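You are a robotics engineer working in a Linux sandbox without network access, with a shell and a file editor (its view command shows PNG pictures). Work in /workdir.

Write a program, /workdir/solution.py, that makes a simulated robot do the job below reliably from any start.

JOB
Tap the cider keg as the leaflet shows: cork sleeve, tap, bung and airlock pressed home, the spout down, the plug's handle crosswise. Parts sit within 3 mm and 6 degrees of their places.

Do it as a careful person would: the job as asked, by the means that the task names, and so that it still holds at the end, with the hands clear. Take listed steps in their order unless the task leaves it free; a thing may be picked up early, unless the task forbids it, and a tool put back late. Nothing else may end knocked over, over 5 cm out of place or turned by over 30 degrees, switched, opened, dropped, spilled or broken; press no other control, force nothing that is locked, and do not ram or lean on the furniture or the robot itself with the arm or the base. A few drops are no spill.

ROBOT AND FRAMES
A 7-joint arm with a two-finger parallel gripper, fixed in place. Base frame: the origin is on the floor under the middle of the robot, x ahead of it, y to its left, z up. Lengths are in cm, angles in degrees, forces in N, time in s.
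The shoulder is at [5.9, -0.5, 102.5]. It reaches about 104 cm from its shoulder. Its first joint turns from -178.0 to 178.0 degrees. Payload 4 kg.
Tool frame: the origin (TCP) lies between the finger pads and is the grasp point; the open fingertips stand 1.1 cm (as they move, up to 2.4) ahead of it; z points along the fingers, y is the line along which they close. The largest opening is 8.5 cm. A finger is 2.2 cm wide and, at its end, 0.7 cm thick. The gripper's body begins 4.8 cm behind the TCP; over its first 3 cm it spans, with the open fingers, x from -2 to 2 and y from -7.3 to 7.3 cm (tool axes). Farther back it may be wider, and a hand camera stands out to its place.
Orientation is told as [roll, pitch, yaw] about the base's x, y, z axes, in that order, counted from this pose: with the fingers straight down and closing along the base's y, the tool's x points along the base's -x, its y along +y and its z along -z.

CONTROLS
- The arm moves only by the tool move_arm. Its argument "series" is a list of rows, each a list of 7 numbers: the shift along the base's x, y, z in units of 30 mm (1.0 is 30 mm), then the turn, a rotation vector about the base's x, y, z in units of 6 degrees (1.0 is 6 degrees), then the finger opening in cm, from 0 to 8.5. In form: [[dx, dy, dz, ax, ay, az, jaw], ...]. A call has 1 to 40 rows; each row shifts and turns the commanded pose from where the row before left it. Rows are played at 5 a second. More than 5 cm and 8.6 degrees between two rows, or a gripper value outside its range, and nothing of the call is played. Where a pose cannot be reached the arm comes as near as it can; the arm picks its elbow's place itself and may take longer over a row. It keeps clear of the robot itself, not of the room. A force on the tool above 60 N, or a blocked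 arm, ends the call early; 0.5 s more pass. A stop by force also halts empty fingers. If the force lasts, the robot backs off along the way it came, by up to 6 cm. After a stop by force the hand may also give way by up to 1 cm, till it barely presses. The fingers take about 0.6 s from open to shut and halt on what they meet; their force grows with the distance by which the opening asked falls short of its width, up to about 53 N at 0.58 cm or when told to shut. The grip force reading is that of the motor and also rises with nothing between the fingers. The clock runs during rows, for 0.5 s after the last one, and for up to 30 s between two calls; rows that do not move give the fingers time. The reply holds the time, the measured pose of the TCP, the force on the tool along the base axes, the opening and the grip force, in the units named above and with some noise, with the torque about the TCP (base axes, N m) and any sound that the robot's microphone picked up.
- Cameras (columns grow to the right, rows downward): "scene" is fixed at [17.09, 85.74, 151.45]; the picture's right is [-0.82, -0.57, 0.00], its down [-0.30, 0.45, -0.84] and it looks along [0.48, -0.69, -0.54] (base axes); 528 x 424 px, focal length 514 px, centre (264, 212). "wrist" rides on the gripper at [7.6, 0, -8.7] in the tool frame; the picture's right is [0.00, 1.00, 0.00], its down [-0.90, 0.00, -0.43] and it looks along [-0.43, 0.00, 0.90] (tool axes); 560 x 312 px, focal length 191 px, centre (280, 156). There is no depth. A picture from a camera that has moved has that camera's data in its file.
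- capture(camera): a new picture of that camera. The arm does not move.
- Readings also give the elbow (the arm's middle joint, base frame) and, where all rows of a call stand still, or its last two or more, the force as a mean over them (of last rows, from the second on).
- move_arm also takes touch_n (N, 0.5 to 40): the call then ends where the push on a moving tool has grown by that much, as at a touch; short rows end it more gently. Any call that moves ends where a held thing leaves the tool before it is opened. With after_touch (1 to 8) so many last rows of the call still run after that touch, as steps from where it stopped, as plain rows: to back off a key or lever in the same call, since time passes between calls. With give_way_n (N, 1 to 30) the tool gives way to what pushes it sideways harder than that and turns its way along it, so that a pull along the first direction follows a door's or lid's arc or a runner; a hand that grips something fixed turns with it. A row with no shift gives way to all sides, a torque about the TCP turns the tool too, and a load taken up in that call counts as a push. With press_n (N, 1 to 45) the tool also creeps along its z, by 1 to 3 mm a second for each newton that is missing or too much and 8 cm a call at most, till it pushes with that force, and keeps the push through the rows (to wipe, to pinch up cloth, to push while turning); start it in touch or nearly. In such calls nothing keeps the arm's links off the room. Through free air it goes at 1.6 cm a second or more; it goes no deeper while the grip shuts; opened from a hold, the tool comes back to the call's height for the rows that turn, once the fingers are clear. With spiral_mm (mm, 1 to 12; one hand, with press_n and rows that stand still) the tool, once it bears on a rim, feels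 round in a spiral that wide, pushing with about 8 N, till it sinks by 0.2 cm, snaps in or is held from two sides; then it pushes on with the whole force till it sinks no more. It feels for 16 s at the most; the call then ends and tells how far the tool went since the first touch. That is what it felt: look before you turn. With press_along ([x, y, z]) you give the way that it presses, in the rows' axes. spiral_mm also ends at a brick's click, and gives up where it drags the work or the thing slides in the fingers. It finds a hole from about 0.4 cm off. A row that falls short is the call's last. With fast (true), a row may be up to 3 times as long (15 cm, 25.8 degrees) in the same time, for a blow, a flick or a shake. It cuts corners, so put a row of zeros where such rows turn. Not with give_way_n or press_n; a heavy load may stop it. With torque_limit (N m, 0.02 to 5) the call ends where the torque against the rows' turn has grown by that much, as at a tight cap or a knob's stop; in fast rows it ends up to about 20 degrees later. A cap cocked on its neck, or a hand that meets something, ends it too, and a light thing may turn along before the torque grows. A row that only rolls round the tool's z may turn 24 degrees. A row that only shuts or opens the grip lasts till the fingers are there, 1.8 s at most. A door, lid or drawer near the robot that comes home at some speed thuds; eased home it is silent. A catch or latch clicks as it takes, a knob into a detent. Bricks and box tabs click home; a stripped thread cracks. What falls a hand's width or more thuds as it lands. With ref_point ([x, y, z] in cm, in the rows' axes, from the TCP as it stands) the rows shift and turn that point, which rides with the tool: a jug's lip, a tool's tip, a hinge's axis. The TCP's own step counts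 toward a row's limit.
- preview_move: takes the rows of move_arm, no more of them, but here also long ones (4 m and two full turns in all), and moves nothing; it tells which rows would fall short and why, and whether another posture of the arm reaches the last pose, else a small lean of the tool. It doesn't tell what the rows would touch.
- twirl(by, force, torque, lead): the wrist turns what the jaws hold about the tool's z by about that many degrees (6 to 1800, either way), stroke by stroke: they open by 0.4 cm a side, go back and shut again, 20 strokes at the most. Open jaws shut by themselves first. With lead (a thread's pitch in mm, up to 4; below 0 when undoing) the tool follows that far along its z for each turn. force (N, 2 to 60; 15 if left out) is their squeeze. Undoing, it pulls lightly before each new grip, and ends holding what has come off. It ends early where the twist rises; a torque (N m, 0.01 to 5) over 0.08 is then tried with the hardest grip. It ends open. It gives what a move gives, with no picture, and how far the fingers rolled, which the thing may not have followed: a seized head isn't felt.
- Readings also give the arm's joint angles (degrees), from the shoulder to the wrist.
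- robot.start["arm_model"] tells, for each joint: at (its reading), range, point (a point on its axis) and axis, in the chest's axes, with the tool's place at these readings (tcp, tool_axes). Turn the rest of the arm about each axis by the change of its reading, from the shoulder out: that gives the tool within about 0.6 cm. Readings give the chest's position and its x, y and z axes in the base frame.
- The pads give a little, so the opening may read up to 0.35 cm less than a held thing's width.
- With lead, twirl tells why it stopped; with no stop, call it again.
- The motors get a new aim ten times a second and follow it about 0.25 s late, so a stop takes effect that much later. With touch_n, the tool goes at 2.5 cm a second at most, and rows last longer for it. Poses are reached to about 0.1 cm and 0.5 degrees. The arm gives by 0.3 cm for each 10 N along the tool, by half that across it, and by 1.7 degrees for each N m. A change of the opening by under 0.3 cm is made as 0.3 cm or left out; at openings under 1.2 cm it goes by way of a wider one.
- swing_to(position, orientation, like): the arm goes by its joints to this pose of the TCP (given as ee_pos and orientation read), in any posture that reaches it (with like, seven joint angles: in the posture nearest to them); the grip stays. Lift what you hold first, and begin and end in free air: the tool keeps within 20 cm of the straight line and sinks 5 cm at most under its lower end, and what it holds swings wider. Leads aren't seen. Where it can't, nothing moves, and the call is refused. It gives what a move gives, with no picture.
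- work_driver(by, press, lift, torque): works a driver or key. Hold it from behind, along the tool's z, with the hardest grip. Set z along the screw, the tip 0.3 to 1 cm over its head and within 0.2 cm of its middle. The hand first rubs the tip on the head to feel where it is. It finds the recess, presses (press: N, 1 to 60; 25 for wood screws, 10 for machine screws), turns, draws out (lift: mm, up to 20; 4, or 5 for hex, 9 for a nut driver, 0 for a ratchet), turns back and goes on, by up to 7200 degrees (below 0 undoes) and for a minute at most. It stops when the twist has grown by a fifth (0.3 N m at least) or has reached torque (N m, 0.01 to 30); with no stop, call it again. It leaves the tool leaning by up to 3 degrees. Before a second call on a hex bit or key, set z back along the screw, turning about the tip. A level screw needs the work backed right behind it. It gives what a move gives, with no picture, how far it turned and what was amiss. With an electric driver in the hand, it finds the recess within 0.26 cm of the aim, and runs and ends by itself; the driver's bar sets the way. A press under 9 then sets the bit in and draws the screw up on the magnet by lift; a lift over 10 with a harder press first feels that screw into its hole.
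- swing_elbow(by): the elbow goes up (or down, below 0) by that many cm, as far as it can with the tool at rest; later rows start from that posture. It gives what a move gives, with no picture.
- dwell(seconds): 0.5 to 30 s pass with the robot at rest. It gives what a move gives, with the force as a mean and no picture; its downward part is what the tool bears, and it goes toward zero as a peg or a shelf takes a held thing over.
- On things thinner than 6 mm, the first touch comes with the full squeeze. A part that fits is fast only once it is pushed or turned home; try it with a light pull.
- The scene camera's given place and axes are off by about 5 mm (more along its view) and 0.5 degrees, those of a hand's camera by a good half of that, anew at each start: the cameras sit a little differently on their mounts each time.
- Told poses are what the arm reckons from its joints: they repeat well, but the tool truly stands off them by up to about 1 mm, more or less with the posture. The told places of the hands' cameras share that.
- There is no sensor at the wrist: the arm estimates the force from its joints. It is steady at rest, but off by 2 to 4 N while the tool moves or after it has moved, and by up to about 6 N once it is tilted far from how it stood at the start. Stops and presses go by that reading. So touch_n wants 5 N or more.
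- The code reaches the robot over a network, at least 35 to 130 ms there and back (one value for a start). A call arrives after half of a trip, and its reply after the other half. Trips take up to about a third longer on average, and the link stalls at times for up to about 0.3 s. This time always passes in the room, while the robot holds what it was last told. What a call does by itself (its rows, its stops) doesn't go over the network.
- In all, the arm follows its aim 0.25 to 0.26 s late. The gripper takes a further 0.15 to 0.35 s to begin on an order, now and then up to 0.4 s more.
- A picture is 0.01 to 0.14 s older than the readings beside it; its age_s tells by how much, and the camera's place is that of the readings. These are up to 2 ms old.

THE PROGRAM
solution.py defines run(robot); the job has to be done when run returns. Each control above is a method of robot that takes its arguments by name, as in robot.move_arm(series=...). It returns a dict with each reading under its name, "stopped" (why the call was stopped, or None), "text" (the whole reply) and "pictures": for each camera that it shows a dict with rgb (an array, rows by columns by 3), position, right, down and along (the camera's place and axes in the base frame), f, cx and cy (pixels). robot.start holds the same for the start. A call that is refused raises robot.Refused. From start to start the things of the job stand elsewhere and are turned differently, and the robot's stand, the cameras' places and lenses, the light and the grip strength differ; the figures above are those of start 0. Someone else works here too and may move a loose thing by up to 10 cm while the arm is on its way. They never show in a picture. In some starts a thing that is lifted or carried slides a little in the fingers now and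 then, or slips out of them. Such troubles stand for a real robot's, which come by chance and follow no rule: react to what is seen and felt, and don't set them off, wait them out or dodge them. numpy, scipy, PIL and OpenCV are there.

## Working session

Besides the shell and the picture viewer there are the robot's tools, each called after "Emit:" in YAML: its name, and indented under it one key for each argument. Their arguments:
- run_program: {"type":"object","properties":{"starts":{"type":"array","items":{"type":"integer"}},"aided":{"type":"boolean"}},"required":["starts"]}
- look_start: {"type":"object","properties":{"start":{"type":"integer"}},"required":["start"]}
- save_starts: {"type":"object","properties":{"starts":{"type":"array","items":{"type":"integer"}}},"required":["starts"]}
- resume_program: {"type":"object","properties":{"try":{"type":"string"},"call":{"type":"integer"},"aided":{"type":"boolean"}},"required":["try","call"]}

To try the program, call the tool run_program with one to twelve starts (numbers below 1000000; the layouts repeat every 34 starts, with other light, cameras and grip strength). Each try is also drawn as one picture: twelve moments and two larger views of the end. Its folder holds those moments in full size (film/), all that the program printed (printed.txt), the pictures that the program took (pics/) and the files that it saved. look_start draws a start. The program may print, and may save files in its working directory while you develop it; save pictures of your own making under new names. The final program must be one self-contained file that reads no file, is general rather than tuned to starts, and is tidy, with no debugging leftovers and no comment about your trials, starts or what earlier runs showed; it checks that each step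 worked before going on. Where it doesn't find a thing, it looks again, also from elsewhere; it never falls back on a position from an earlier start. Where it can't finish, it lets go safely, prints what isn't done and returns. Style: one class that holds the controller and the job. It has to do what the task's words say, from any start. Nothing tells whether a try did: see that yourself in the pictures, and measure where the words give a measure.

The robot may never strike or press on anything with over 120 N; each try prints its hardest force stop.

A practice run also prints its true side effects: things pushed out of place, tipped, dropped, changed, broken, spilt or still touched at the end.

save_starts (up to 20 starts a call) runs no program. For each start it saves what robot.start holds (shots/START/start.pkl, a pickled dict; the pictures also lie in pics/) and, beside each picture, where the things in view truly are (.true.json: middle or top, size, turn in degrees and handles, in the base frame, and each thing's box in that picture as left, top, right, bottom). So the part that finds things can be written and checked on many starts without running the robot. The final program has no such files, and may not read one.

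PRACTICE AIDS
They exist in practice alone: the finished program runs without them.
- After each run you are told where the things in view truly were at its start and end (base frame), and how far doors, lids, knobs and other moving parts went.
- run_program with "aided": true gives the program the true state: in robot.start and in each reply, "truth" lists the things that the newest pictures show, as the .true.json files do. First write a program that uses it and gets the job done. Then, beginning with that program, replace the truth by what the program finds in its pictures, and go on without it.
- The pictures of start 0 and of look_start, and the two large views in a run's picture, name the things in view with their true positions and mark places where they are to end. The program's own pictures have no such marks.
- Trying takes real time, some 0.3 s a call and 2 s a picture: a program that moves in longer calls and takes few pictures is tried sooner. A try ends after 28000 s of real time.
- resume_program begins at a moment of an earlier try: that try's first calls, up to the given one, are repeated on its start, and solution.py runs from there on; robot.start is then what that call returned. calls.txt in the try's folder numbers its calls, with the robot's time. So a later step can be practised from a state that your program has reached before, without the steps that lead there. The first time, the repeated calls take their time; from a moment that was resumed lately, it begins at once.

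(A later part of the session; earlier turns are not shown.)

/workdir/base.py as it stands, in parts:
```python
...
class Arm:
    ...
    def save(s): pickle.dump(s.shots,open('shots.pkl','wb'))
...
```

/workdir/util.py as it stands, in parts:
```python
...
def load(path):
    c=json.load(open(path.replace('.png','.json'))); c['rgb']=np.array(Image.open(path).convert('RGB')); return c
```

```bash
cd /workdir && cat fitdev.py shapes.py && cat solution.py | head -150
```

```text
"""offline shape fitting"""
import numpy as np, cv2, pickle
from scipy.spatial import ConvexHull
from scipy.spatial.transform import Rotation as Rot
from scipy.optimize import least_squares
from base import unit, frame, hdir, UP, rpy
def pose(R=np.eye(3),t=(0,0,0)):
    T=np.eye(4); T[:3,:3]=R; T[:3,3]=t; return T
def app(T,P): return np.asarray(P,float)@T[:3,:3].T+T[:3,3]
def twist(x): return pose(Rot.from_rotvec(x[3:]).as_matrix(),x[:3])
def lathe(prof,n=32):
    a=np.arange(n)*2*np.pi/n
    return np.array([[r*np.cos(t),r*np.sin(t),z] for r,z in prof for t in a])
def box(x0,x1,y0,y1,z0,z1): return np.array([[x,y,z] for x in(x0,x1) for y in(y0,y1) for z in(z0,z1)],float)
def topo(V):
    h=ConvexHull(V); E={}
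    for f,(s,nb) in enumerate(zip(h.simplices,h.neighbors)):
        for k in range(3):
            g=nb[k]
            if f<g and h.equations[f,:3]@h.equations[g,:3]<0.99999: E[len(E)]=(s[(k+1)%3],s[(k+2)%3],f,g)
    E=np.array(list(E.values()))
    return dict(V=V,e=E[:,:2],f1=h.equations[E[:,2]],f2=h.equations[E[:,3]],pl=np.unique(h.equations.round(5),axis=0))
def hidden(pl,C,X,shrink=0.04):
    a=pl[:,:3]@C+pl[:,3]+shrink; b=(X-C)@pl[:,:3].T
    with np.errstate(divide='ignore',invalid='ignore'): t=-a/b
    t0=np.where(b<0,t,-9).max(1); t1=np.where(b>0,t,9).min(1)
    return (t0<t1)&(t0<1)&(t1>0)
def camT(c): 
    R=np.array([c['right'],c['down'],c['along']]).T
    u,_,v=np.linalg.svd(R); return pose(u@v,c['position'])
def proj(c,P): return P[:,:2]/P[:,2:]*c['f']+[c['cx']-.5,c['cy']-.5]
def tip(w): return 2.42-5.75+np.sqrt(5.75**2-(w/2-0.57)**2)
def fingers(w):
    t=tip(w); out=[]
    for s in(-1,1):
        m=np.array([1,s,1]); h=w/2
        out.append(box(-1.15,1.15,h,h+0.8,t-3.8,t)*m)
        out.append(np.vstack([box(-.9,.9,h+.5,h+1.2,t-1.6,t-1.5),box(-1.4,1.4,h+.1,h+3.3,t-5.9,t-4.5)])*m)
        out.append(np.vstack([box(-2,2,h+.1,h+1.5,t-5,t-3.9),box(-2,2,.6,2,-8.4,-7.2)])*m)
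        out.append(np.vstack([box(-1.4,1.4,h+1.8,h+3.3,t-5.9,t-4.5),box(-1.4,1.4,3,5.3+.2*w,-9.4,-6.8)])*m)
    out.append(box(-3,3,-3.8,3.8,-10,-6.3))
    return out
def ring(c,ax,r,n=32,radial=0):
    ax=unit(ax); u=unit(np.cross(ax,[.3,.5,.8])); v=np.cross(ax,u); a=np.arange(n+1)*2*np.pi/n
    d=np.outer(np.cos(a),u)+np.outer(np.sin(a),v)
    return np.array(c)+r*d,(d if radial else np.tile(ax,(n+1,1)))
def verts(model): return np.vstack(list(model[0])+[m[0] for m in model[1]])
def samples(model,tp,C,f,gap=3.0):
    """index pairs and fractions of contour samples as seen from C"""
    I=[];off=0
    for V,s in zip(model[0],tp):
        a=s['f1'][:,:3]@C+s['f1'][:,3]>0; b=s['f2'][:,:3]@C+s['f2'][:,3]>0
        sharp=(s['f1'][:,:3]*s['f2'][:,:3]).sum(1)<0.4
        I.append(s['e'][(a!=b)|(a&b&sharp)]+off); off+=len(V)
    for P,N in model[1]:
        d=C-P[:-1]; k=np.nonzero((d*N[:-1]).sum(1)>0.2*np.linalg.norm(d,axis=1))[0]
        I.append(np.stack([k,k+1],1)+off); off+=len(P)
    I=np.vstack(I); V=verts(model); A,B=V[I[:,0]],V[I[:,1]]
    a=(A-C)/np.linalg.norm(A-C,axis=1)[:,None]; b=(B-C)/np.linalg.norm(B-C,axis=1)[:,None]
    L=np.cumsum(np.linalg.norm(a-b,axis=1)*f/gap); s=np.arange(.5,L[-1]); k=np.searchsorted(L,s)
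    L0=np.r_[0,L[:-1]]
    return I[k],(s-L0[k])/(L[k]-L0[k])
def search(c,uv,n,reach):
    s=np.arange(-reach-1.5,reach+1.6,.5); t=n[:,::-1]*[1,-1]; pr=0
    for k in(-1,0,1):
        g=(uv[:,None]+s[None,:,None]*n[:,None]+k*t[:,None]).astype(np.float32)
        pr=pr+cv2.remap(c['img'],g[...,0],g[...,1],cv2.INTER_CUBIC)/3
    G=np.linalg.norm(pr[:,2:]-pr[:,:-2],axis=2); s=s[1:-1]
    pk=(G[:,1:-1]>=G[:,2:])&(G[:,1:-1]>G[:,:-2])
    sc=np.where(pk,np.minimum(G[:,1:-1],40)*np.exp(-.5*(s[1:-1]/(.6*reach))**2),0); k=sc.argmax(1)+1; r=np.arange(len(k))
    g0,g1,g2=G[r,k-1],G[r,k],G[r,k+1]
    d=s[k]+.25*(g0-g2)/np.minimum(g0-2*g1+g2,-1e-6)
    return d,np.clip((g1-4)/16,0,1)*(sc.max(1)>0)
def prep(S):
    for c in S:
        c['img']=cv2.GaussianBlur(np.sqrt(c['rgb'].astype(np.float32)*128),(0,0),.6); c['T']=camT(c); c['tool']=pose(c['R'],c['p'])
        c['hand']=[topo(app(c['tool'],V))['pl'] for V in fingers(c['w'])]
def gather(S,objs,P,reach,only=None):
    obs=[]; he=twist(np.r_[[P[k] for k in('hx','hy','hz')],np.radians([P[k] for k in('ha','hb','hc')])])
    M={k:f(P) for k,f in objs.items()}; TP={k:[topo(V) for V in m[0][0]] for k,m in M.items()}
    for i,c in enumerate(S):
        T=c['T']@he; Ti=np.linalg.inv(T)
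        for k,(m,To) in M.items():
            if only and k not in only: continue
            C=app(np.linalg.inv(To),T[:3,3]); I,fr=samples(m,TP[k],C,c['f']); V=app(To,verts(m))
            X=V[I[:,0]]+fr[:,None]*(V[I[:,1]]-V[I[:,0]]); Xc=app(Ti,X); ok=Xc[:,2]>2; uv=proj(c,Xc)
            ok&=(uv>8).all(1)&(uv<[552,304]).all(1)
            if not ok.any(): continue
            I,fr,X,uv=I[ok],fr[ok],X[ok],uv[ok]; ok=np.ones(len(X),bool)
            for k2,(m2,T2) in M.items():
                J=np.linalg.inv(T2)
                for s in TP[k2]: ok&=~hidden(s['pl'],app(J,T[:3,3]),app(J,X),.04 if k2==k else -.05)
            for pl in c['hand']: ok&=~hidden(pl,T[:3,3],X,-.15)
            if ok.sum()<3: continue
            I,fr,X,uv=I[ok],fr[ok],X[ok],uv[ok]
            t=proj(c,app(Ti,X+.01*(V[I[:,1]]-V[I[:,0]])))-uv; n=t[:,::-1]*[1,-1]/np.linalg.norm(t,axis=1)[:,None]
            d,w=search(c,uv,n,reach); obs.append((i,k,I,fr,n,uv+d[:,None]*n,w,uv))
    return obs
def solve(S,objs,P,free,reach,only=None,prior=0.3):
    obs=gather(S,objs,P,reach,only); x0=np.array([P[k] for k in free],float)
    def res(x):
        Q=dict(P,**dict(zip(free,x))); he=twist(np.r_[[Q[k] for k in('hx','hy','hz')],np.radians([Q[k] for k in('ha','hb','hc')])])
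        V={}
        for k,f in objs.items():
            if only and k not in only: continue
            m,To=f(Q); V[k]=app(To,verts(m))
        Ti=[np.linalg.inv(c['T']@he) for c in S]; r=[]
        for i,k,I,fr,n,uv,w,_ in obs:
            X=V[k][I[:,0]]+fr[:,None]*(V[k][I[:,1]]-V[k][I[:,0]])
            r.append(((proj(S[i],app(Ti[i],X))-uv)*n).sum(1))
        return np.concatenate(r)
    w=np.concatenate([o[6] for o in obs]); r0=res(x0)
    J=np.stack([(res(x0+1e-4*e)-r0)/1e-4 for e in np.eye(len(x0))],1); x=np.zeros(len(x0))
    for it in range(8):
        r=r0+J@x; ww=w/(1+(r/(.25*reach))**2); H=J.T@(J*ww[:,None])+np.eye(len(x))/prior**2
        x=-np.linalg.solve(H,J.T@(ww*r0))
    r=r0+J@x
    P.update(zip(free,x0+x)); print('reach',reach,'n',len(r),'med',np.median(np.abs(r[w>.5])).round(3),'step',np.abs(x).max().round(3))
    return obs
def draw(S,obs,ids,out,k=3,cols=2,crop=None):
    ims=[]
    for i in ids:
        im=cv2.resize(S[i]['rgb'],None,fx=k,fy=k,interpolation=cv2.INTER_CUBIC); pts=[]
        for o in obs:
            if o[0]==i and (crop is None or o[1]==crop):
                for p in o[7]: cv2.circle(im,tuple(np.round((p+.5)*k-.5).astype(int)),1,(0,255,255),-1); pts.append(p)
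        if crop:
            if not pts: continue
            pts=(np.array(pts)+.5)*k; m=(pts.min(0)+pts.max(0))/2; h=int(np.ptp(pts,axis=0).max()*.6)+10
            im=cv2.resize(cv2.getRectSubPix(im,(2*h,2*h),tuple(map(float,m))),(400,400),interpolation=cv2.INTER_AREA)
        cv2.putText(im,str(i),(3,18),0,.6,(255,0,0),2); ims.append(im)
    while len(ims)%cols: ims.append(ims[0]*0)
    cv2.imwrite(out,np.vstack([np.hstack(ims[j:j+cols]) for j in range(0,len(ims),cols)])[...,::-1])
from fitdev import *
ZX=np.array([[0,0,1],[1,0,0],[0,1,0.]])   # local z -> x, local y -> z
def flat(x,y,yaw,z=74): return pose(Rot.from_euler('z',yaw,degrees=True).as_matrix(),(x,y,z))
def keg(P):
    L,H=P['kL'],P['kH']; r=lambda x: P['kR']-(P['kR']-P['kr'])*(x/L)**2
    xs=np.linspace(-1,1,11)*L
    body=lathe([(r(x),x) for x in xs],48)@ZX.T+[0,0,H]
    marks=[ring([s*P[k],0,H],[1,0,0],r(P[k])+.05,48,1) for k in('k1','k2','k3','k4') for s in(-1,1)]
    top=ring([0,0,0],[0,0,1],P['kb']); top[0][:,2]=H+np.sqrt(r(top[0][:,0])**2-top[0][:,1]**2)+P['kbz']; marks.append(top)
    
    S=[body]
    for s in(-1,1):
        a,b=s*5-P['cw'],s*5+P['cw']
        S.append(np.vstack([box(a,b,-P['c0'],P['c0'],0,.01),box(a,b,-P['c1'],P['c1'],7.99,8)]))
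        S.append(box(s*5-P['fw'],s*5+P['fw'],-P['fl'],P['fl'],0,.2))
    return (S,marks),flat(P['kx'],P['ky'],P['ka'])
def board(P):
    S=[box(-8,8,-10,10,0,.8),box(P['b0'],P['b1'],-10,10,0,P['bh']),box(P['t0'],P['t1'],P['ty']-P['tw'],P['ty']+P['tw'],.8,P['th'])]
    M=[ring([P['bx0'],y,P['bh']],UP,P[k]) for y,k in((-7,'br0'),(0,'br1'),(7,'br2'))]
    return (S,M),flat(P['bx'],P['by'],P['ba'])
def six(P,n,R): return pose(Rot.from_rotvec(np.radians([P[n+'a'],P[n+'b'],P[n+'c']])).as_matrix()@R,[P[n+'x'],P[n+'y'],P[n+'z']])
BACK=frame([-1,0,0],[0,0,1])
def sleeve(P):
    c=P['sch']; l=P['sl']
    S=[lathe([(P['sr']-c,-l),(P['sr'],-l+c),(P['sr'],0)]),lathe([(P['sR'],0),(P['sR'],3.8-l-.1),(P['sR']-.1,3.8-l)])]
    return (S,[ring([0,0,3.8-l],UP,P['sh'])]),six(P,'S',BACK)
def bung(P):
    c=P['uch']; l=P['ul']
    S=[lathe([(P['ur']-c,-l),(P['ur'],-l+c),(P['ur'],0)]),lathe([(P['uR'],0),(P['uR'],3.4-l-P['uc2']),(P['uR']-P['uc2'],3.4-l)])]
    return (S,[ring([0,0,3.4-l],UP,P['uh'])]),six(P,'U',np.eye(3))
def tap(P):
    S=[lathe([(P['ar']-.2,-P['al']),(P['ar'],-P['al']+.3),(P['ar'],0)],24),lathe([(P['aR']-.1,0),(P['aR'],.3),(P['aR']-.15,P['a1'])],24),lathe([(P['an'],P['a1']),(P['an'],P['a2'])],24),
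       box(-P['aw'],P['aw'],-P['ad'],P['au'],P['a2'],P['a3'])]
    disc=lambda y,z,a: lathe([(P['as'],0)],16)@Rot.from_euler('x',a,degrees=True).as_matrix().T+[0,y,z]
    D=[disc(0,P['a3'],0),disc(0,P['a4'],10),disc(P['a5y'],P['a5'],50),disc(P['a6y'],P['a6'],82),disc(P['a7y'],P['a7'],90)]
    S+=[np.vstack(D[i:i+2]) for i in range(4)]
    return (S,[ring([0,P['au'],P['ah']],[0,1,0],P['ahr'])]),six(P,'A',BACK)
def plug(P):
    l=P['pl']; c=P['pc']; t=5.1-l
    S=[lathe([(P['pr']-.15,-l),(P['pr'],-l+.3),(P['pr'],0)],24),lathe([(P['pR'],0),(P['pR'],P['p1'])],24),lathe([(P['pn'],P['p1']),(P['pn'],P['p2'])],24),
       np.vstack([box(-P['pw']+c,P['pw']-c,-P['pt'],P['pt'],P['p2']+c,t-c),box(-P['pw'],P['pw'],-P['pt']+c,P['pt']-c,P['p2']+c,t-c),box(-P['pw']+c,P['pw']-c,-P['pt']+c,P['pt']-c,P['p2'],t)])]
    return (S,[]),six(P,'P',np.eye(3))
def lock(P):
    l=P['ll']
    S=[lathe([(P['lr']-.15,-l),(P['lr'],-l+.4),(P['lr'],0)],24),lathe([(P['lR'],0),(P['lR'],P['l1'])],24),lathe([(P['lR'],P['l1']),(P['lB'],P['l2']),(P['lB'],P['l3'])]),lathe([(P['lC'],P['l3']),(P['lC'],7.4-l-.15),(P['lC']-.15,7.4-l)])]
    return (S,[]),six(P,'L',frame([0,1,0],[0,0,1]))
P0=dict(hx=0,hy=0,hz=0,ha=0,hb=0,hc=0,kx=69.4,ky=-2,ka=0,kL=10.8,kH=14,kR=7.8,kr=6.6,k1=4.1,k2=5.6,k3=8.6,k4=10.1,kb=1.5,kbz=0,kF=10.2,kT=10,kt=1.2,kt2=1.8,cw=.7,c0=7.8,c1=5.5,fw=1,fl=9.8,
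 bx=53.8,by=19.6,ba=0,b0=3,b1=8,bh=3.4,t0=-4.7,t1=-1,ty=-4,tw=1.2,th=3,bx0=5.5,br0=.6,br1=1.6,br2=.55,
 Sx=51.6,Sy=25.6,Sz=76.4,Sa=0,Sb=0,Sc=0,sch=.15,sl=1.8,sr=1.2,sR=1.6,sh=.7,
 Ux=58.7,Uy=37.9,Uz=75.6,Ua=0,Ub=0,Uc=0,uch=.15,ul=1.6,ur=1.5,uR=2,uc2=.15,uh=.55,
 Ax=55.4,Ay=15.6,Az=78.5,Aa=0,Ab=0,Ac=0,ar=.7,al=2.5,aR=1.2,a1=.9,an=1.05,a2=2.3,a3=5.9,aw=1.3,ad=1.5,au=1.5,a4=6.9,a5=7.7,a5y=-.4,a6=8.0,a6y=-1.2,a7=8.05,a7y=-2.3,ah=4.1,ahr=.6,
 Px=67.9,Py=18.7,Pz=76.4,Pa=0,Pb=0,Pc=30,pl=2.4,pc=.25,pr=.55,pR=.95,p1=.4,pn=.6,p2=.9,pw=2,pt=.5,
 Lx=66.35,Ly=10.1,Lz=75.55,La=2,Lb=0,Lc=2,ll=1.9,lr=.5,lR=.85,l1=.4,lB=1.55,l2=1.1,l3=4.5,lC=1.7); P0['as']=.7
OB=dict(keg=keg,board=board,sleeve=sleeve,bung=bung,tap=tap,plug=plug,lock=lock)

def head(P):
    return ([box(0,.1,0,.1,12,12.1)],[ring([-P['kF'],P['kY'],P['kT']],[-1,0,0],P['kt']),ring([-P['kF'],P['kY'],P['kT']],[-1,0,0],P['kt2'])]),flat(P['kx'],P['ky'],P['ka'])
def leaf(P):
    a=np.radians(P['Ft']); u=np.array([np.cos(a),0,np.sin(a)]); n=np.array([-np.sin(a),0,np.cos(a)])
    V=np.array([u*h+[0,y,P['Fz']]-n*t for h in(0,P['Fh']) for y in(-P['Fw'],P['Fw']) for t in(0,.3)])
    return ([V],[]),flat(P['Fx'],P['Fy'],P['Fa'])
import numpy as np, json, pickle
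from scipy.spatial.transform import Rotation as Rot
R0=np.diag([-1.,1.,-1.])
CAM=np.array([7.6,0,-8.7])
UP=np.array([0,0,1.])
def unit(v): v=np.asarray(v,float); return v/np.linalg.norm(v)
def rpy(r,p,y): return Rot.from_euler('xyz',[r,p,y],degrees=True).as_matrix()@R0
def to_rpy(R): return Rot.from_matrix(R@R0.T).as_euler('xyz',degrees=True)
def frame(z,y):
    z=unit(z); y=unit(np.asarray(y,float)-z*np.dot(y,z)); return np.stack([np.cross(y,z),y,z],1)
def hdir(a): return np.array([np.cos(np.radians(a)),np.sin(np.radians(a)),0])
class Kin:
    def __init__(s,start):
        m=start['arm_model']; c=np.array(start['chest position'])
        s.at=np.radians(m['at']); s.rng=np.radians(m['range']); s.pt=np.array(m['point'])+c
        s.ax=np.array(m['axis']); s.ax/=np.linalg.norm(s.ax,axis=1)[:,None]; s.tcp=np.array(m['tcp'])+c; s.Rt=np.array(m['tool_axes']).T
    def fk(s,q):
        n=len(q); R=np.tile(np.eye(3),(n,1,1)); t=np.zeros((n,3)); P=[];A=[]
        for j in range(7):
            P.append(R@s.pt[j]+t); A.append(R@s.ax[j])
            R=R@Rot.from_rotvec((q[:,j]-s.at[j])[:,None]*s.ax[j]).as_matrix()
            t=P[-1]-R@s.pt[j]
        return R@s.tcp+t,R@s.Rt,np.stack(P,1),np.stack(A,1)
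    def ik(s,p,R,q,iters=40):
        q=q.copy()
        for i in range(iters):
            t,Rr,P,A=s.fk(q)
            e=np.concatenate([(p-t)/30,Rot.from_matrix(R@Rr.transpose(0,2,1)).as_rotvec()],1)
            J=np.concatenate([np.cross(A,t[:,None]-P)/30,A],2).transpose(0,2,1)
            dq=(J.transpose(0,2,1)@np.linalg.solve(J@J.transpose(0,2,1)+0.003*np.eye(6),e[...,None]))[...,0]
            dq*=np.minimum(1,0.5/np.maximum(np.abs(dq).max(1),1e-9))[:,None]
            q=(q+dq+np.pi)%(2*np.pi)-np.pi
        return q,np.linalg.norm(e,axis=1),P
    def best(s,p,R,now,n=120):
        rs=np.random.default_rng(0); az=np.arctan2(p[1],p[0]-6)
        q=np.stack([az+rs.uniform(-1,1,n),rs.uniform(.1,1.2,n),rs.uniform(-1.2,1.2,n),rs.uniform(.6,2.2,n),rs.uniform(-2,2,n),rs.uniform(-1.8,1.8,n),rs.uniform(-3,3,n)],1)
        q[0]=now
        q,e,P=s.ik(p,R,q)
        mar=np.degrees(np.minimum(q-s.rng[:,0],s.rng[:,1]-q)).min(1)
        cost=np.abs(q-now).sum(1)*3+np.maximum(0,20-mar)*2+(P[:,3,2].max()-P[:,3,2])*1.0
        cost[(e>0.01)|(mar<2)]=1e9
        i=np.argmin(cost)
        return (q[i],mar[i]) if cost[i]<1e9 else (None,None)
class Arm:
    def __init__(s,robot):
        s.r=robot; s.take(robot.start); s.p=s.mp.copy(); s.R=s.mR.copy(); s.jaw=8.5; s.n=0; s.shots=[]
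        s.k=Kin(robot.start) if 'arm_model' in robot.start else None
    def take(s,o):
        s.o=o; s.mp=np.array(o['ee_pos'],float); s.mR=rpy(*o['orientation']); s.q=np.radians(o['joint angles']); return o
    def rows(s,p,R,jaw,step=4.0,turn=8.0):
        d=np.asarray(p,float)-s.p; w=Rot.from_matrix(R@s.R.T).as_rotvec(degrees=True)
        n=max(1,int(np.ceil(max(np.linalg.norm(d)/step,np.linalg.norm(w)/turn))))
        return [[*map(float,d/n/3),*map(float,w/n/6),float(jaw)]]*n
    def go(s,p=None,R=None,jaw=None,step=4.0,turn=8.0,hold=0,keep=False,**kw):
        p=s.p if p is None else np.asarray(p,float); R=s.R if R is None else R; jaw=s.jaw if jaw is None else jaw
        rows=s.rows(p,R,jaw,step,turn)+[[0,0,0,0,0,0,float(jaw)]]*hold
        for i in range(0,len(rows),40):
            o=s.take(s.r.move_arm(series=rows[i:i+40],**kw))
            if o['stopped']: break
        s.jaw=jaw
        if o['stopped'] or kw.get('press_n') or (not keep and np.linalg.norm(s.mp-p)>1.5): s.p=s.mp.copy(); s.R=s.mR.copy(); print('RESYNC',o['text'])
        else: s.p=p.copy(); s.R=R.copy()
        return o
    def swing(s,p,R,q=None):
        if q is None: q,mar=s.k.best(np.asarray(p,float),R,s.q)
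        if q is None: print('no ik'); return None
        try: o=s.take(s.r.swing_to(position=[float(x) for x in p],orientation=[float(x) for x in to_rpy(R)],like=[float(x) for x in np.degrees(q)]))
        except s.r.Refused as e: print('refused',e); return None
        s.p=np.array(p,float); s.R=R.copy(); s.log('swing like %s'%np.round(np.degrees(q)))
        return o
    def visit(s,p,R,zs=112):
        p=np.array(p,float); q,mar=s.k.best(p,R,s.q)
        if q is None: print('no ik',p); return False
        hi=np.array([p[0],p[1],max(zs,p[2])])
        qh,e,_=s.k.ik(hi,R,q[None])
        s.go([s.p[0],s.p[1],max(s.p[2],zs)])
        if s.swing(hi,R,qh[0]) is None: return False
        s.go(p,hold=1); return True
    def log(s,tag=''):
        o=s.o; print(tag,'t',o['time_s'],'pos',o['ee_pos'],'cmd',np.round(s.p,2),'ori',o['orientation'],np.round(to_rpy(s.R),1),'F',o['wrist_force'],'T',o['wrist_torque'],'w',o['grip_width'],o['finger_force'],'q',o['joint angles'],'stop',o['stopped'])
    def shot(s,tag=''):
        o=s.r.capture(camera='wrist'); c=dict(o['pictures']['wrist']); c.update(tag=tag,p=s.mp,R=s.mR,w=s.o['grip_width'],truth=o.get('truth')); s.shots.append(c); return c
    def save(s): pickle.dump(s.shots,open('shots.pkl','wb'))
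def tilt(az,th,flip=False): return frame(np.sin(np.radians(th))*hdir(az)-np.cos(np.radians(th))*UP,hdir(az+90)*(-1 if flip else 1))
def tip(w): return 2.42-5.75+np.sqrt(5.75**2-(w/2-0.57)**2)
def truth(a,name):
    c=a.shot(name)
    for t in c['truth']:
        if name in t['name']: print('      ',t['name'],t['centre'],t['yaw'],t['tilt'])
def push(a,d,name,far=4.5,step=.25,top=50):
    for i in range(int(far/step)):
        o=a.go(a.p+d*step,hold=2,keep=True); F=np.array(o['wrist_force'])
        print('  push',np.round(a.mp,2),'lag %.2f'%((a.p-a.mp)@d),o['orientation'],F,o['wrist_torque'],o['grip_width'],o.get('heard'),o['stopped'])
        if o.get('heard') or -F@d>top or o['stopped']: break
    truth(a,name)
    a.go(a.p-d*((a.p-a.mp)@d),hold=2,keep=True); a.log('relax')
def run(robot):
    a=Arm(robot); X=np.array([1.,0,0])
    def job(name,w,jaw,G,R,H,R2,d,L,zs=108):
        G=np.array(G); H=np.array(H)
        p=G-R[:,2]*tip(w); a.go(jaw=jaw); a.visit(p+[0,0,5],R,zs); a.shot(name); a.go(p,step=1,hold=2); a.log('at'); a.go(jaw=0,hold=2); a.log('shut'); a.go(p+[0,0,4],step=1); truth(a,name)
        p=H-R2[:,2]*tip(w); a.visit(p-d*(L+2),R2,zs); a.log('pre'); truth(a,name)
        a.go(p-d*(L+.3),step=1,hold=2); truth(a,name); a.go(p-d*(.9),step=.2,hold=2,touch_n=8); a.log('in'); truth(a,name)
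        push(a,d,name); a.go(jaw=jaw,hold=2); a.log('open'); a.go(a.p-R2[:,2]*5,step=1); a.log('back'); truth(a,name)
    job('sleeve',3.2,5,[50.42,25.62,76],tilt(0,25),[57.82,-2,83.6],tilt(0,25),X,1.8)
    job('wooden tap',2.6,4.6,[51.36,15.63,77.8],tilt(0,15),[53.02,-2,83.2],tilt(0,15),X,2.6)
    job('plug',4,5.6,[67.94,18.66,77.3],tilt(-60,15),[53.02,-2,86.2],tilt(0,15),-UP,2.5)
    job('bung',4,5.6,[58.73,37.86,76.1],tilt(0,0),[69.42,-2,96.3],tilt(30,0),-UP,1.6,112)
    ax=hdir(83.86); job('airlock',3.3,4.6,np.array([66.18,10.17,74.9])+ax*2.4,tilt(83.86+180,30),np.array([69.42,-2,97.6+2.4])+hdir(20)*.7,tilt(20,60,True),-UP,2,114)
    robot.capture(camera='scene')
    a.save()
```

View /workdir/start0/pics/000_scene.png

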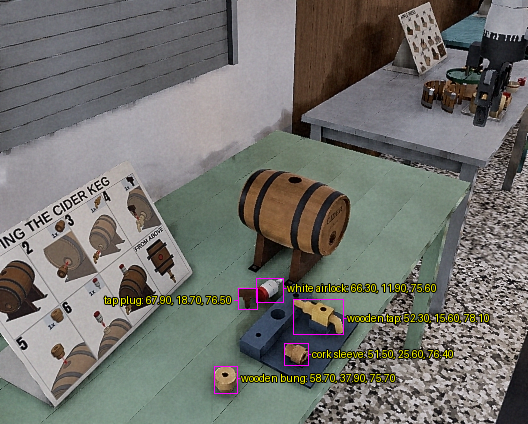

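View /workdir/start0/pics/000_wrist.png

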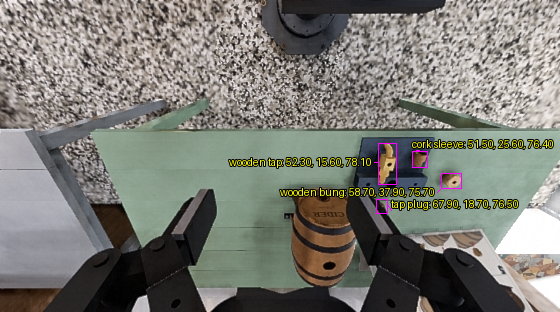

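```bash
cd /workdir && ls shots/1 shots/1/pics && python3 -c "
import pickle,json,numpy as np
from PIL import Image,ImageDraw
s=pickle.load(open('shots/1/start.pkl','rb'))
for k,v in s.items():
    if k!='pictures': print(k,':',str(v)[:1500])
for k,v in s['pictures'].items(): print(k,{a:b for a,b in v.items() if a!='rgb'})
for g in range(2):
    W=Image.new('RGB',(6*330,3*265))
    for j in range(17):
        n=g*17+j
        s=pickle.load(open(f'shots/{n}/start.pkl','rb'))
        im=Image.fromarray(s['pictures']['scene']['rgb']).resize((330,265),Image.LANCZOS); ImageDraw.Draw(im).text((3,3),str(n),fill='red')
        W.paste(im,((j%6)*330,(j//6)*265))
    W.save(f'/tmp/ov{g}.png')
import pickle
print({k:round(float(v),2) for k,v in pickle.load(open('P3.pkl','rb')).items()})
"; cat shots/1/pics/*scene.true.json
```

```text
shots/1:
pics
start.pkl

shots/1/pics:
000_scene.json
000_scene.png
000_scene.true.json
000_wrist.json
000_wrist.png
000_wrist.true.json
stopped : None
text : time_s: 0.0
ee_pos: [36.87, 7.31, 119.86]
orientation: [0.0, 0.0, -0.1]
wrist_force: [0.0, 0.0, 0.0]
wrist_torque: [0.0, 0.0, 0.0]
grip_width: 8.52
finger_force: 0.1
joint angles: [119.7, -21.9, 73.9, 78.8, 22.0, 106.4, 139.5]
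elbow: [14.42, -12.7, 141.7]
chest position: [-0.0, 0.0, 102.49]
chest axes: [[1.0, -0.0004, 0.0], [0.0004, 1.0, 0.0], [0.0, 0.0, 1.0]]
time_s : 0.0
ee_pos : [36.87, 7.31, 119.86]
orientation : [0.0, 0.0, -0.1]
wrist_force : [0.0, 0.0, 0.0]
wrist_torque : [0.0, 0.0, 0.0]
grip_width : 8.52
finger_force : 0.1
joint angles : [119.7, -21.9, 73.9, 78.8, 22.0, 106.4, 139.5]
elbow : [14.42, -12.7, 141.7]
chest position : [-0.0, 0.0, 102.49]
chest axes : [[1.0, -0.0004, 0.0], [0.0004, 1.0, 0.0], [0.0, 0.0, 1.0]]
arm_model : {'at': [119.66, -21.93, 73.94, 78.84, 21.96, 106.38, 139.47], 'range': [[-175.0, 175.0], [-126.0, 126.0], [-175.0, 175.0], [2.0, 145.0], [-175.0, 175.0], [-117.0, 117.0], [-175.0, 175.0]], 'point': [[6.0, 0.0, -12.84], [6.47, 0.27, 0.0], [10.91, -6.25, 19.52], [14.36, -12.67, 39.26], [29.15, 0.72, 45.35], [36.88, 7.32, 48.32], [36.85, 7.33, 31.58]], 'axis': [[0.0, 0.0, 1.0], [-0.8689, -0.4949, 0.0], [-0.1848, 0.3245, -0.9276], [-0.6816, 0.6376, 0.3589], [-0.7304, -0.6226, -0.281], [-0.6487, 0.761, 0.0], [0.0008, 0.0007, 1.0]], 'slides': [False, False, False, False, False, False, False], 'tcp': [36.84, 7.32, 17.37], 'tool_axes': [[-1.0, 0.0015, 0.0008], [0.0015, 1.0, -0.0007], [-0.0008, -0.0007, -1.0]]}
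scene {'position': array([-10.34,  92.22, 155.2 ]), 'right': array([-0.6935, -0.7205,  0.    ]), 'down': array([-0.4227,  0.4068, -0.8098]), 'along': array([ 0.5835, -0.5616, -0.5867]), 'f': 493.3, 'cx': 264.0, 'cy': 212.0, 'age_s': 0.054}
wrist {'position': array([ 29.2 ,   7.17, 128.6 ]), 'right': array([ 2.6e-03,  1.0e+00, -1.0e-04]), 'down': array([ 0.9031, -0.0023,  0.4294]), 'along': array([ 0.4294, -0.0012, -0.9031]), 'f': 190.6, 'cx': 280.0, 'cy': 156.0, 'age_s': 0.047}
{'hx': -0.09, 'hy': -0.19, 'hz': -0.18, 'ha': -0.19, 'hb': 0.02, 'hc': -0.01, 'kx': 69.42, 'ky': -2.0, 'ka': -0.01, 'kL': 10.98, 'kH': 13.49, 'kR': 8.32, 'kr': 7.01, 'k1': 4.19, 'k2': 5.81, 'k3': 8.98, 'k4': 10.61, 'kb': 1.47, 'kbz': -0.05, 'kF': 10.39, 'kT': 10.02, 'kt': 1.15, 'kt2': 1.79, 'cw': 1.05, 'c0': 7.96, 'c1': 6.27, 'fw': 1.15, 'fl': 9.95, 'bx': 53.86, 'by': 19.64, 'ba': 0.16, 'b0': 3.17, 'b1': 7.95, 'bh': 3.38, 't0': -4.29, 't1': -1.19, 'ty': -4.0, 'tw': 1.27, 'th': 3.21, 'bx0': 5.57, 'br0': 0.63, 'br1': 1.52, 'br2': 0.52, 'Sx': 51.62, 'Sy': 25.63, 'Sz': 76.42, 'Sa': 0.0, 'Sb': 0.52, 'Sc': 0.02, 'sch': 0.12, 'sl': 1.81, 'sr': 1.21, 'sR': 1.62, 'sh': 0.69, 'Ux': 58.73, 'Uy': 37.86, 'Uz': 75.56, 'Ua': 0.0, 'Ub': 0.0, 'Uc': 0.0, 'uch': 0.19, 'ul': 1.59, 'ur': 1.45, 'uR': 1.99, 'uc2': 0.17, 'uh': 0.47, 'Ax': 55.36, 'Ay': 15.65, 'Az': 78.61, 'Aa': 0.23, 'Ab': -0.11, 'Ac': 0.18, 'ar': 0.73, 'al': 2.59, 'aR': 1.26, 'a1': 1.05, 'an': 1.14, 'a2': 2.21, 'a3': 5.81, 'aw': 1.31, 'ad': 1.39, 'au': 1.39, 'a4': 6.97, 'a5': 7.5, 'a5y': -0.48, 'a6': 7.73, 'a6y': -1.2, 'a7': 7.97, 'a7y': -2.3, 'ah': 4.0, 'ahr': 0.6, 'Px': 67.94, 'Py': 18.66, 'Pz': 76.49, 'Pa': 0.0, 'Pb': 0.0, 'Pc': 29.78, 'pl': 2.53, 'pc': 0.23, 'pr': 0.53, 'pR': 0.91, 'p1': 0.37, 'pn': 0.6, 'p2': 0.63, 'pw': 1.94, 'pt': 0.54, 'Lx': 66.18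, 'Ly': 10.17, 'Lz': 75.58, 'La': 1.5, 'Lb': 0.0, 'Lc': -6.14, 'll': 1.96, 'lr': 0.53, 'lR': 0.9, 'l1': 0.42, 'lB': 1.64, 'l2': 1.05, 'l3': 4.42, 'lC': 1.67, 'as': 0.79, 'kY': 0.0, 'Fx': 83.33, 'Fy': 38.1, 'Fa': 5.17, 'Ft': 61.96, 'Fh': 29.15, 'Fw': 21.34, 'Fz': 0.2}
{"time_s": 0.0, "things": [{"name": "tap plug", "centre": [41.5, 23.9, 75.0], "size": [4.0, 1.9, 5.1], "yaw": 2.0, "tilt": 95, "foot_top_z": [73.7, 76.4], "box": [310, 270, 331, 286]}, {"name": "cork sleeve", "centre": [35.3, 45.4, 76.4], "size": [3.2, 3.2, 3.8], "yaw": -96.0, "tilt": 90, "foot_top_z": [74.8, 78.0], "box": [263, 332, 285, 354]}, {"name": "wooden tap", "centre": [35.1, 35.4, 78.1], "size": [2.6, 3.8, 11.2], "yaw": -96.0, "tilt": 90, "foot_top_z": [76.2, 80.0], "box": [288, 292, 327, 333]}, {"name": "wooden bung", "centre": [51.3, 44.9, 75.7], "size": [4.0, 4.0, 3.4], "yaw": 152.0, "tilt": 0, "foot_top_z": [74.0, 77.4], "box": [213, 290, 232, 311]}, {"name": "white airlock", "centre": [33.9, 54.1, 75.6], "size": [3.4, 3.4, 7.4], "yaw": 172.0, "tilt": 88, "foot_top_z": [73.1, 78.2], "box": [224, 363, 263, 392]}]}
```

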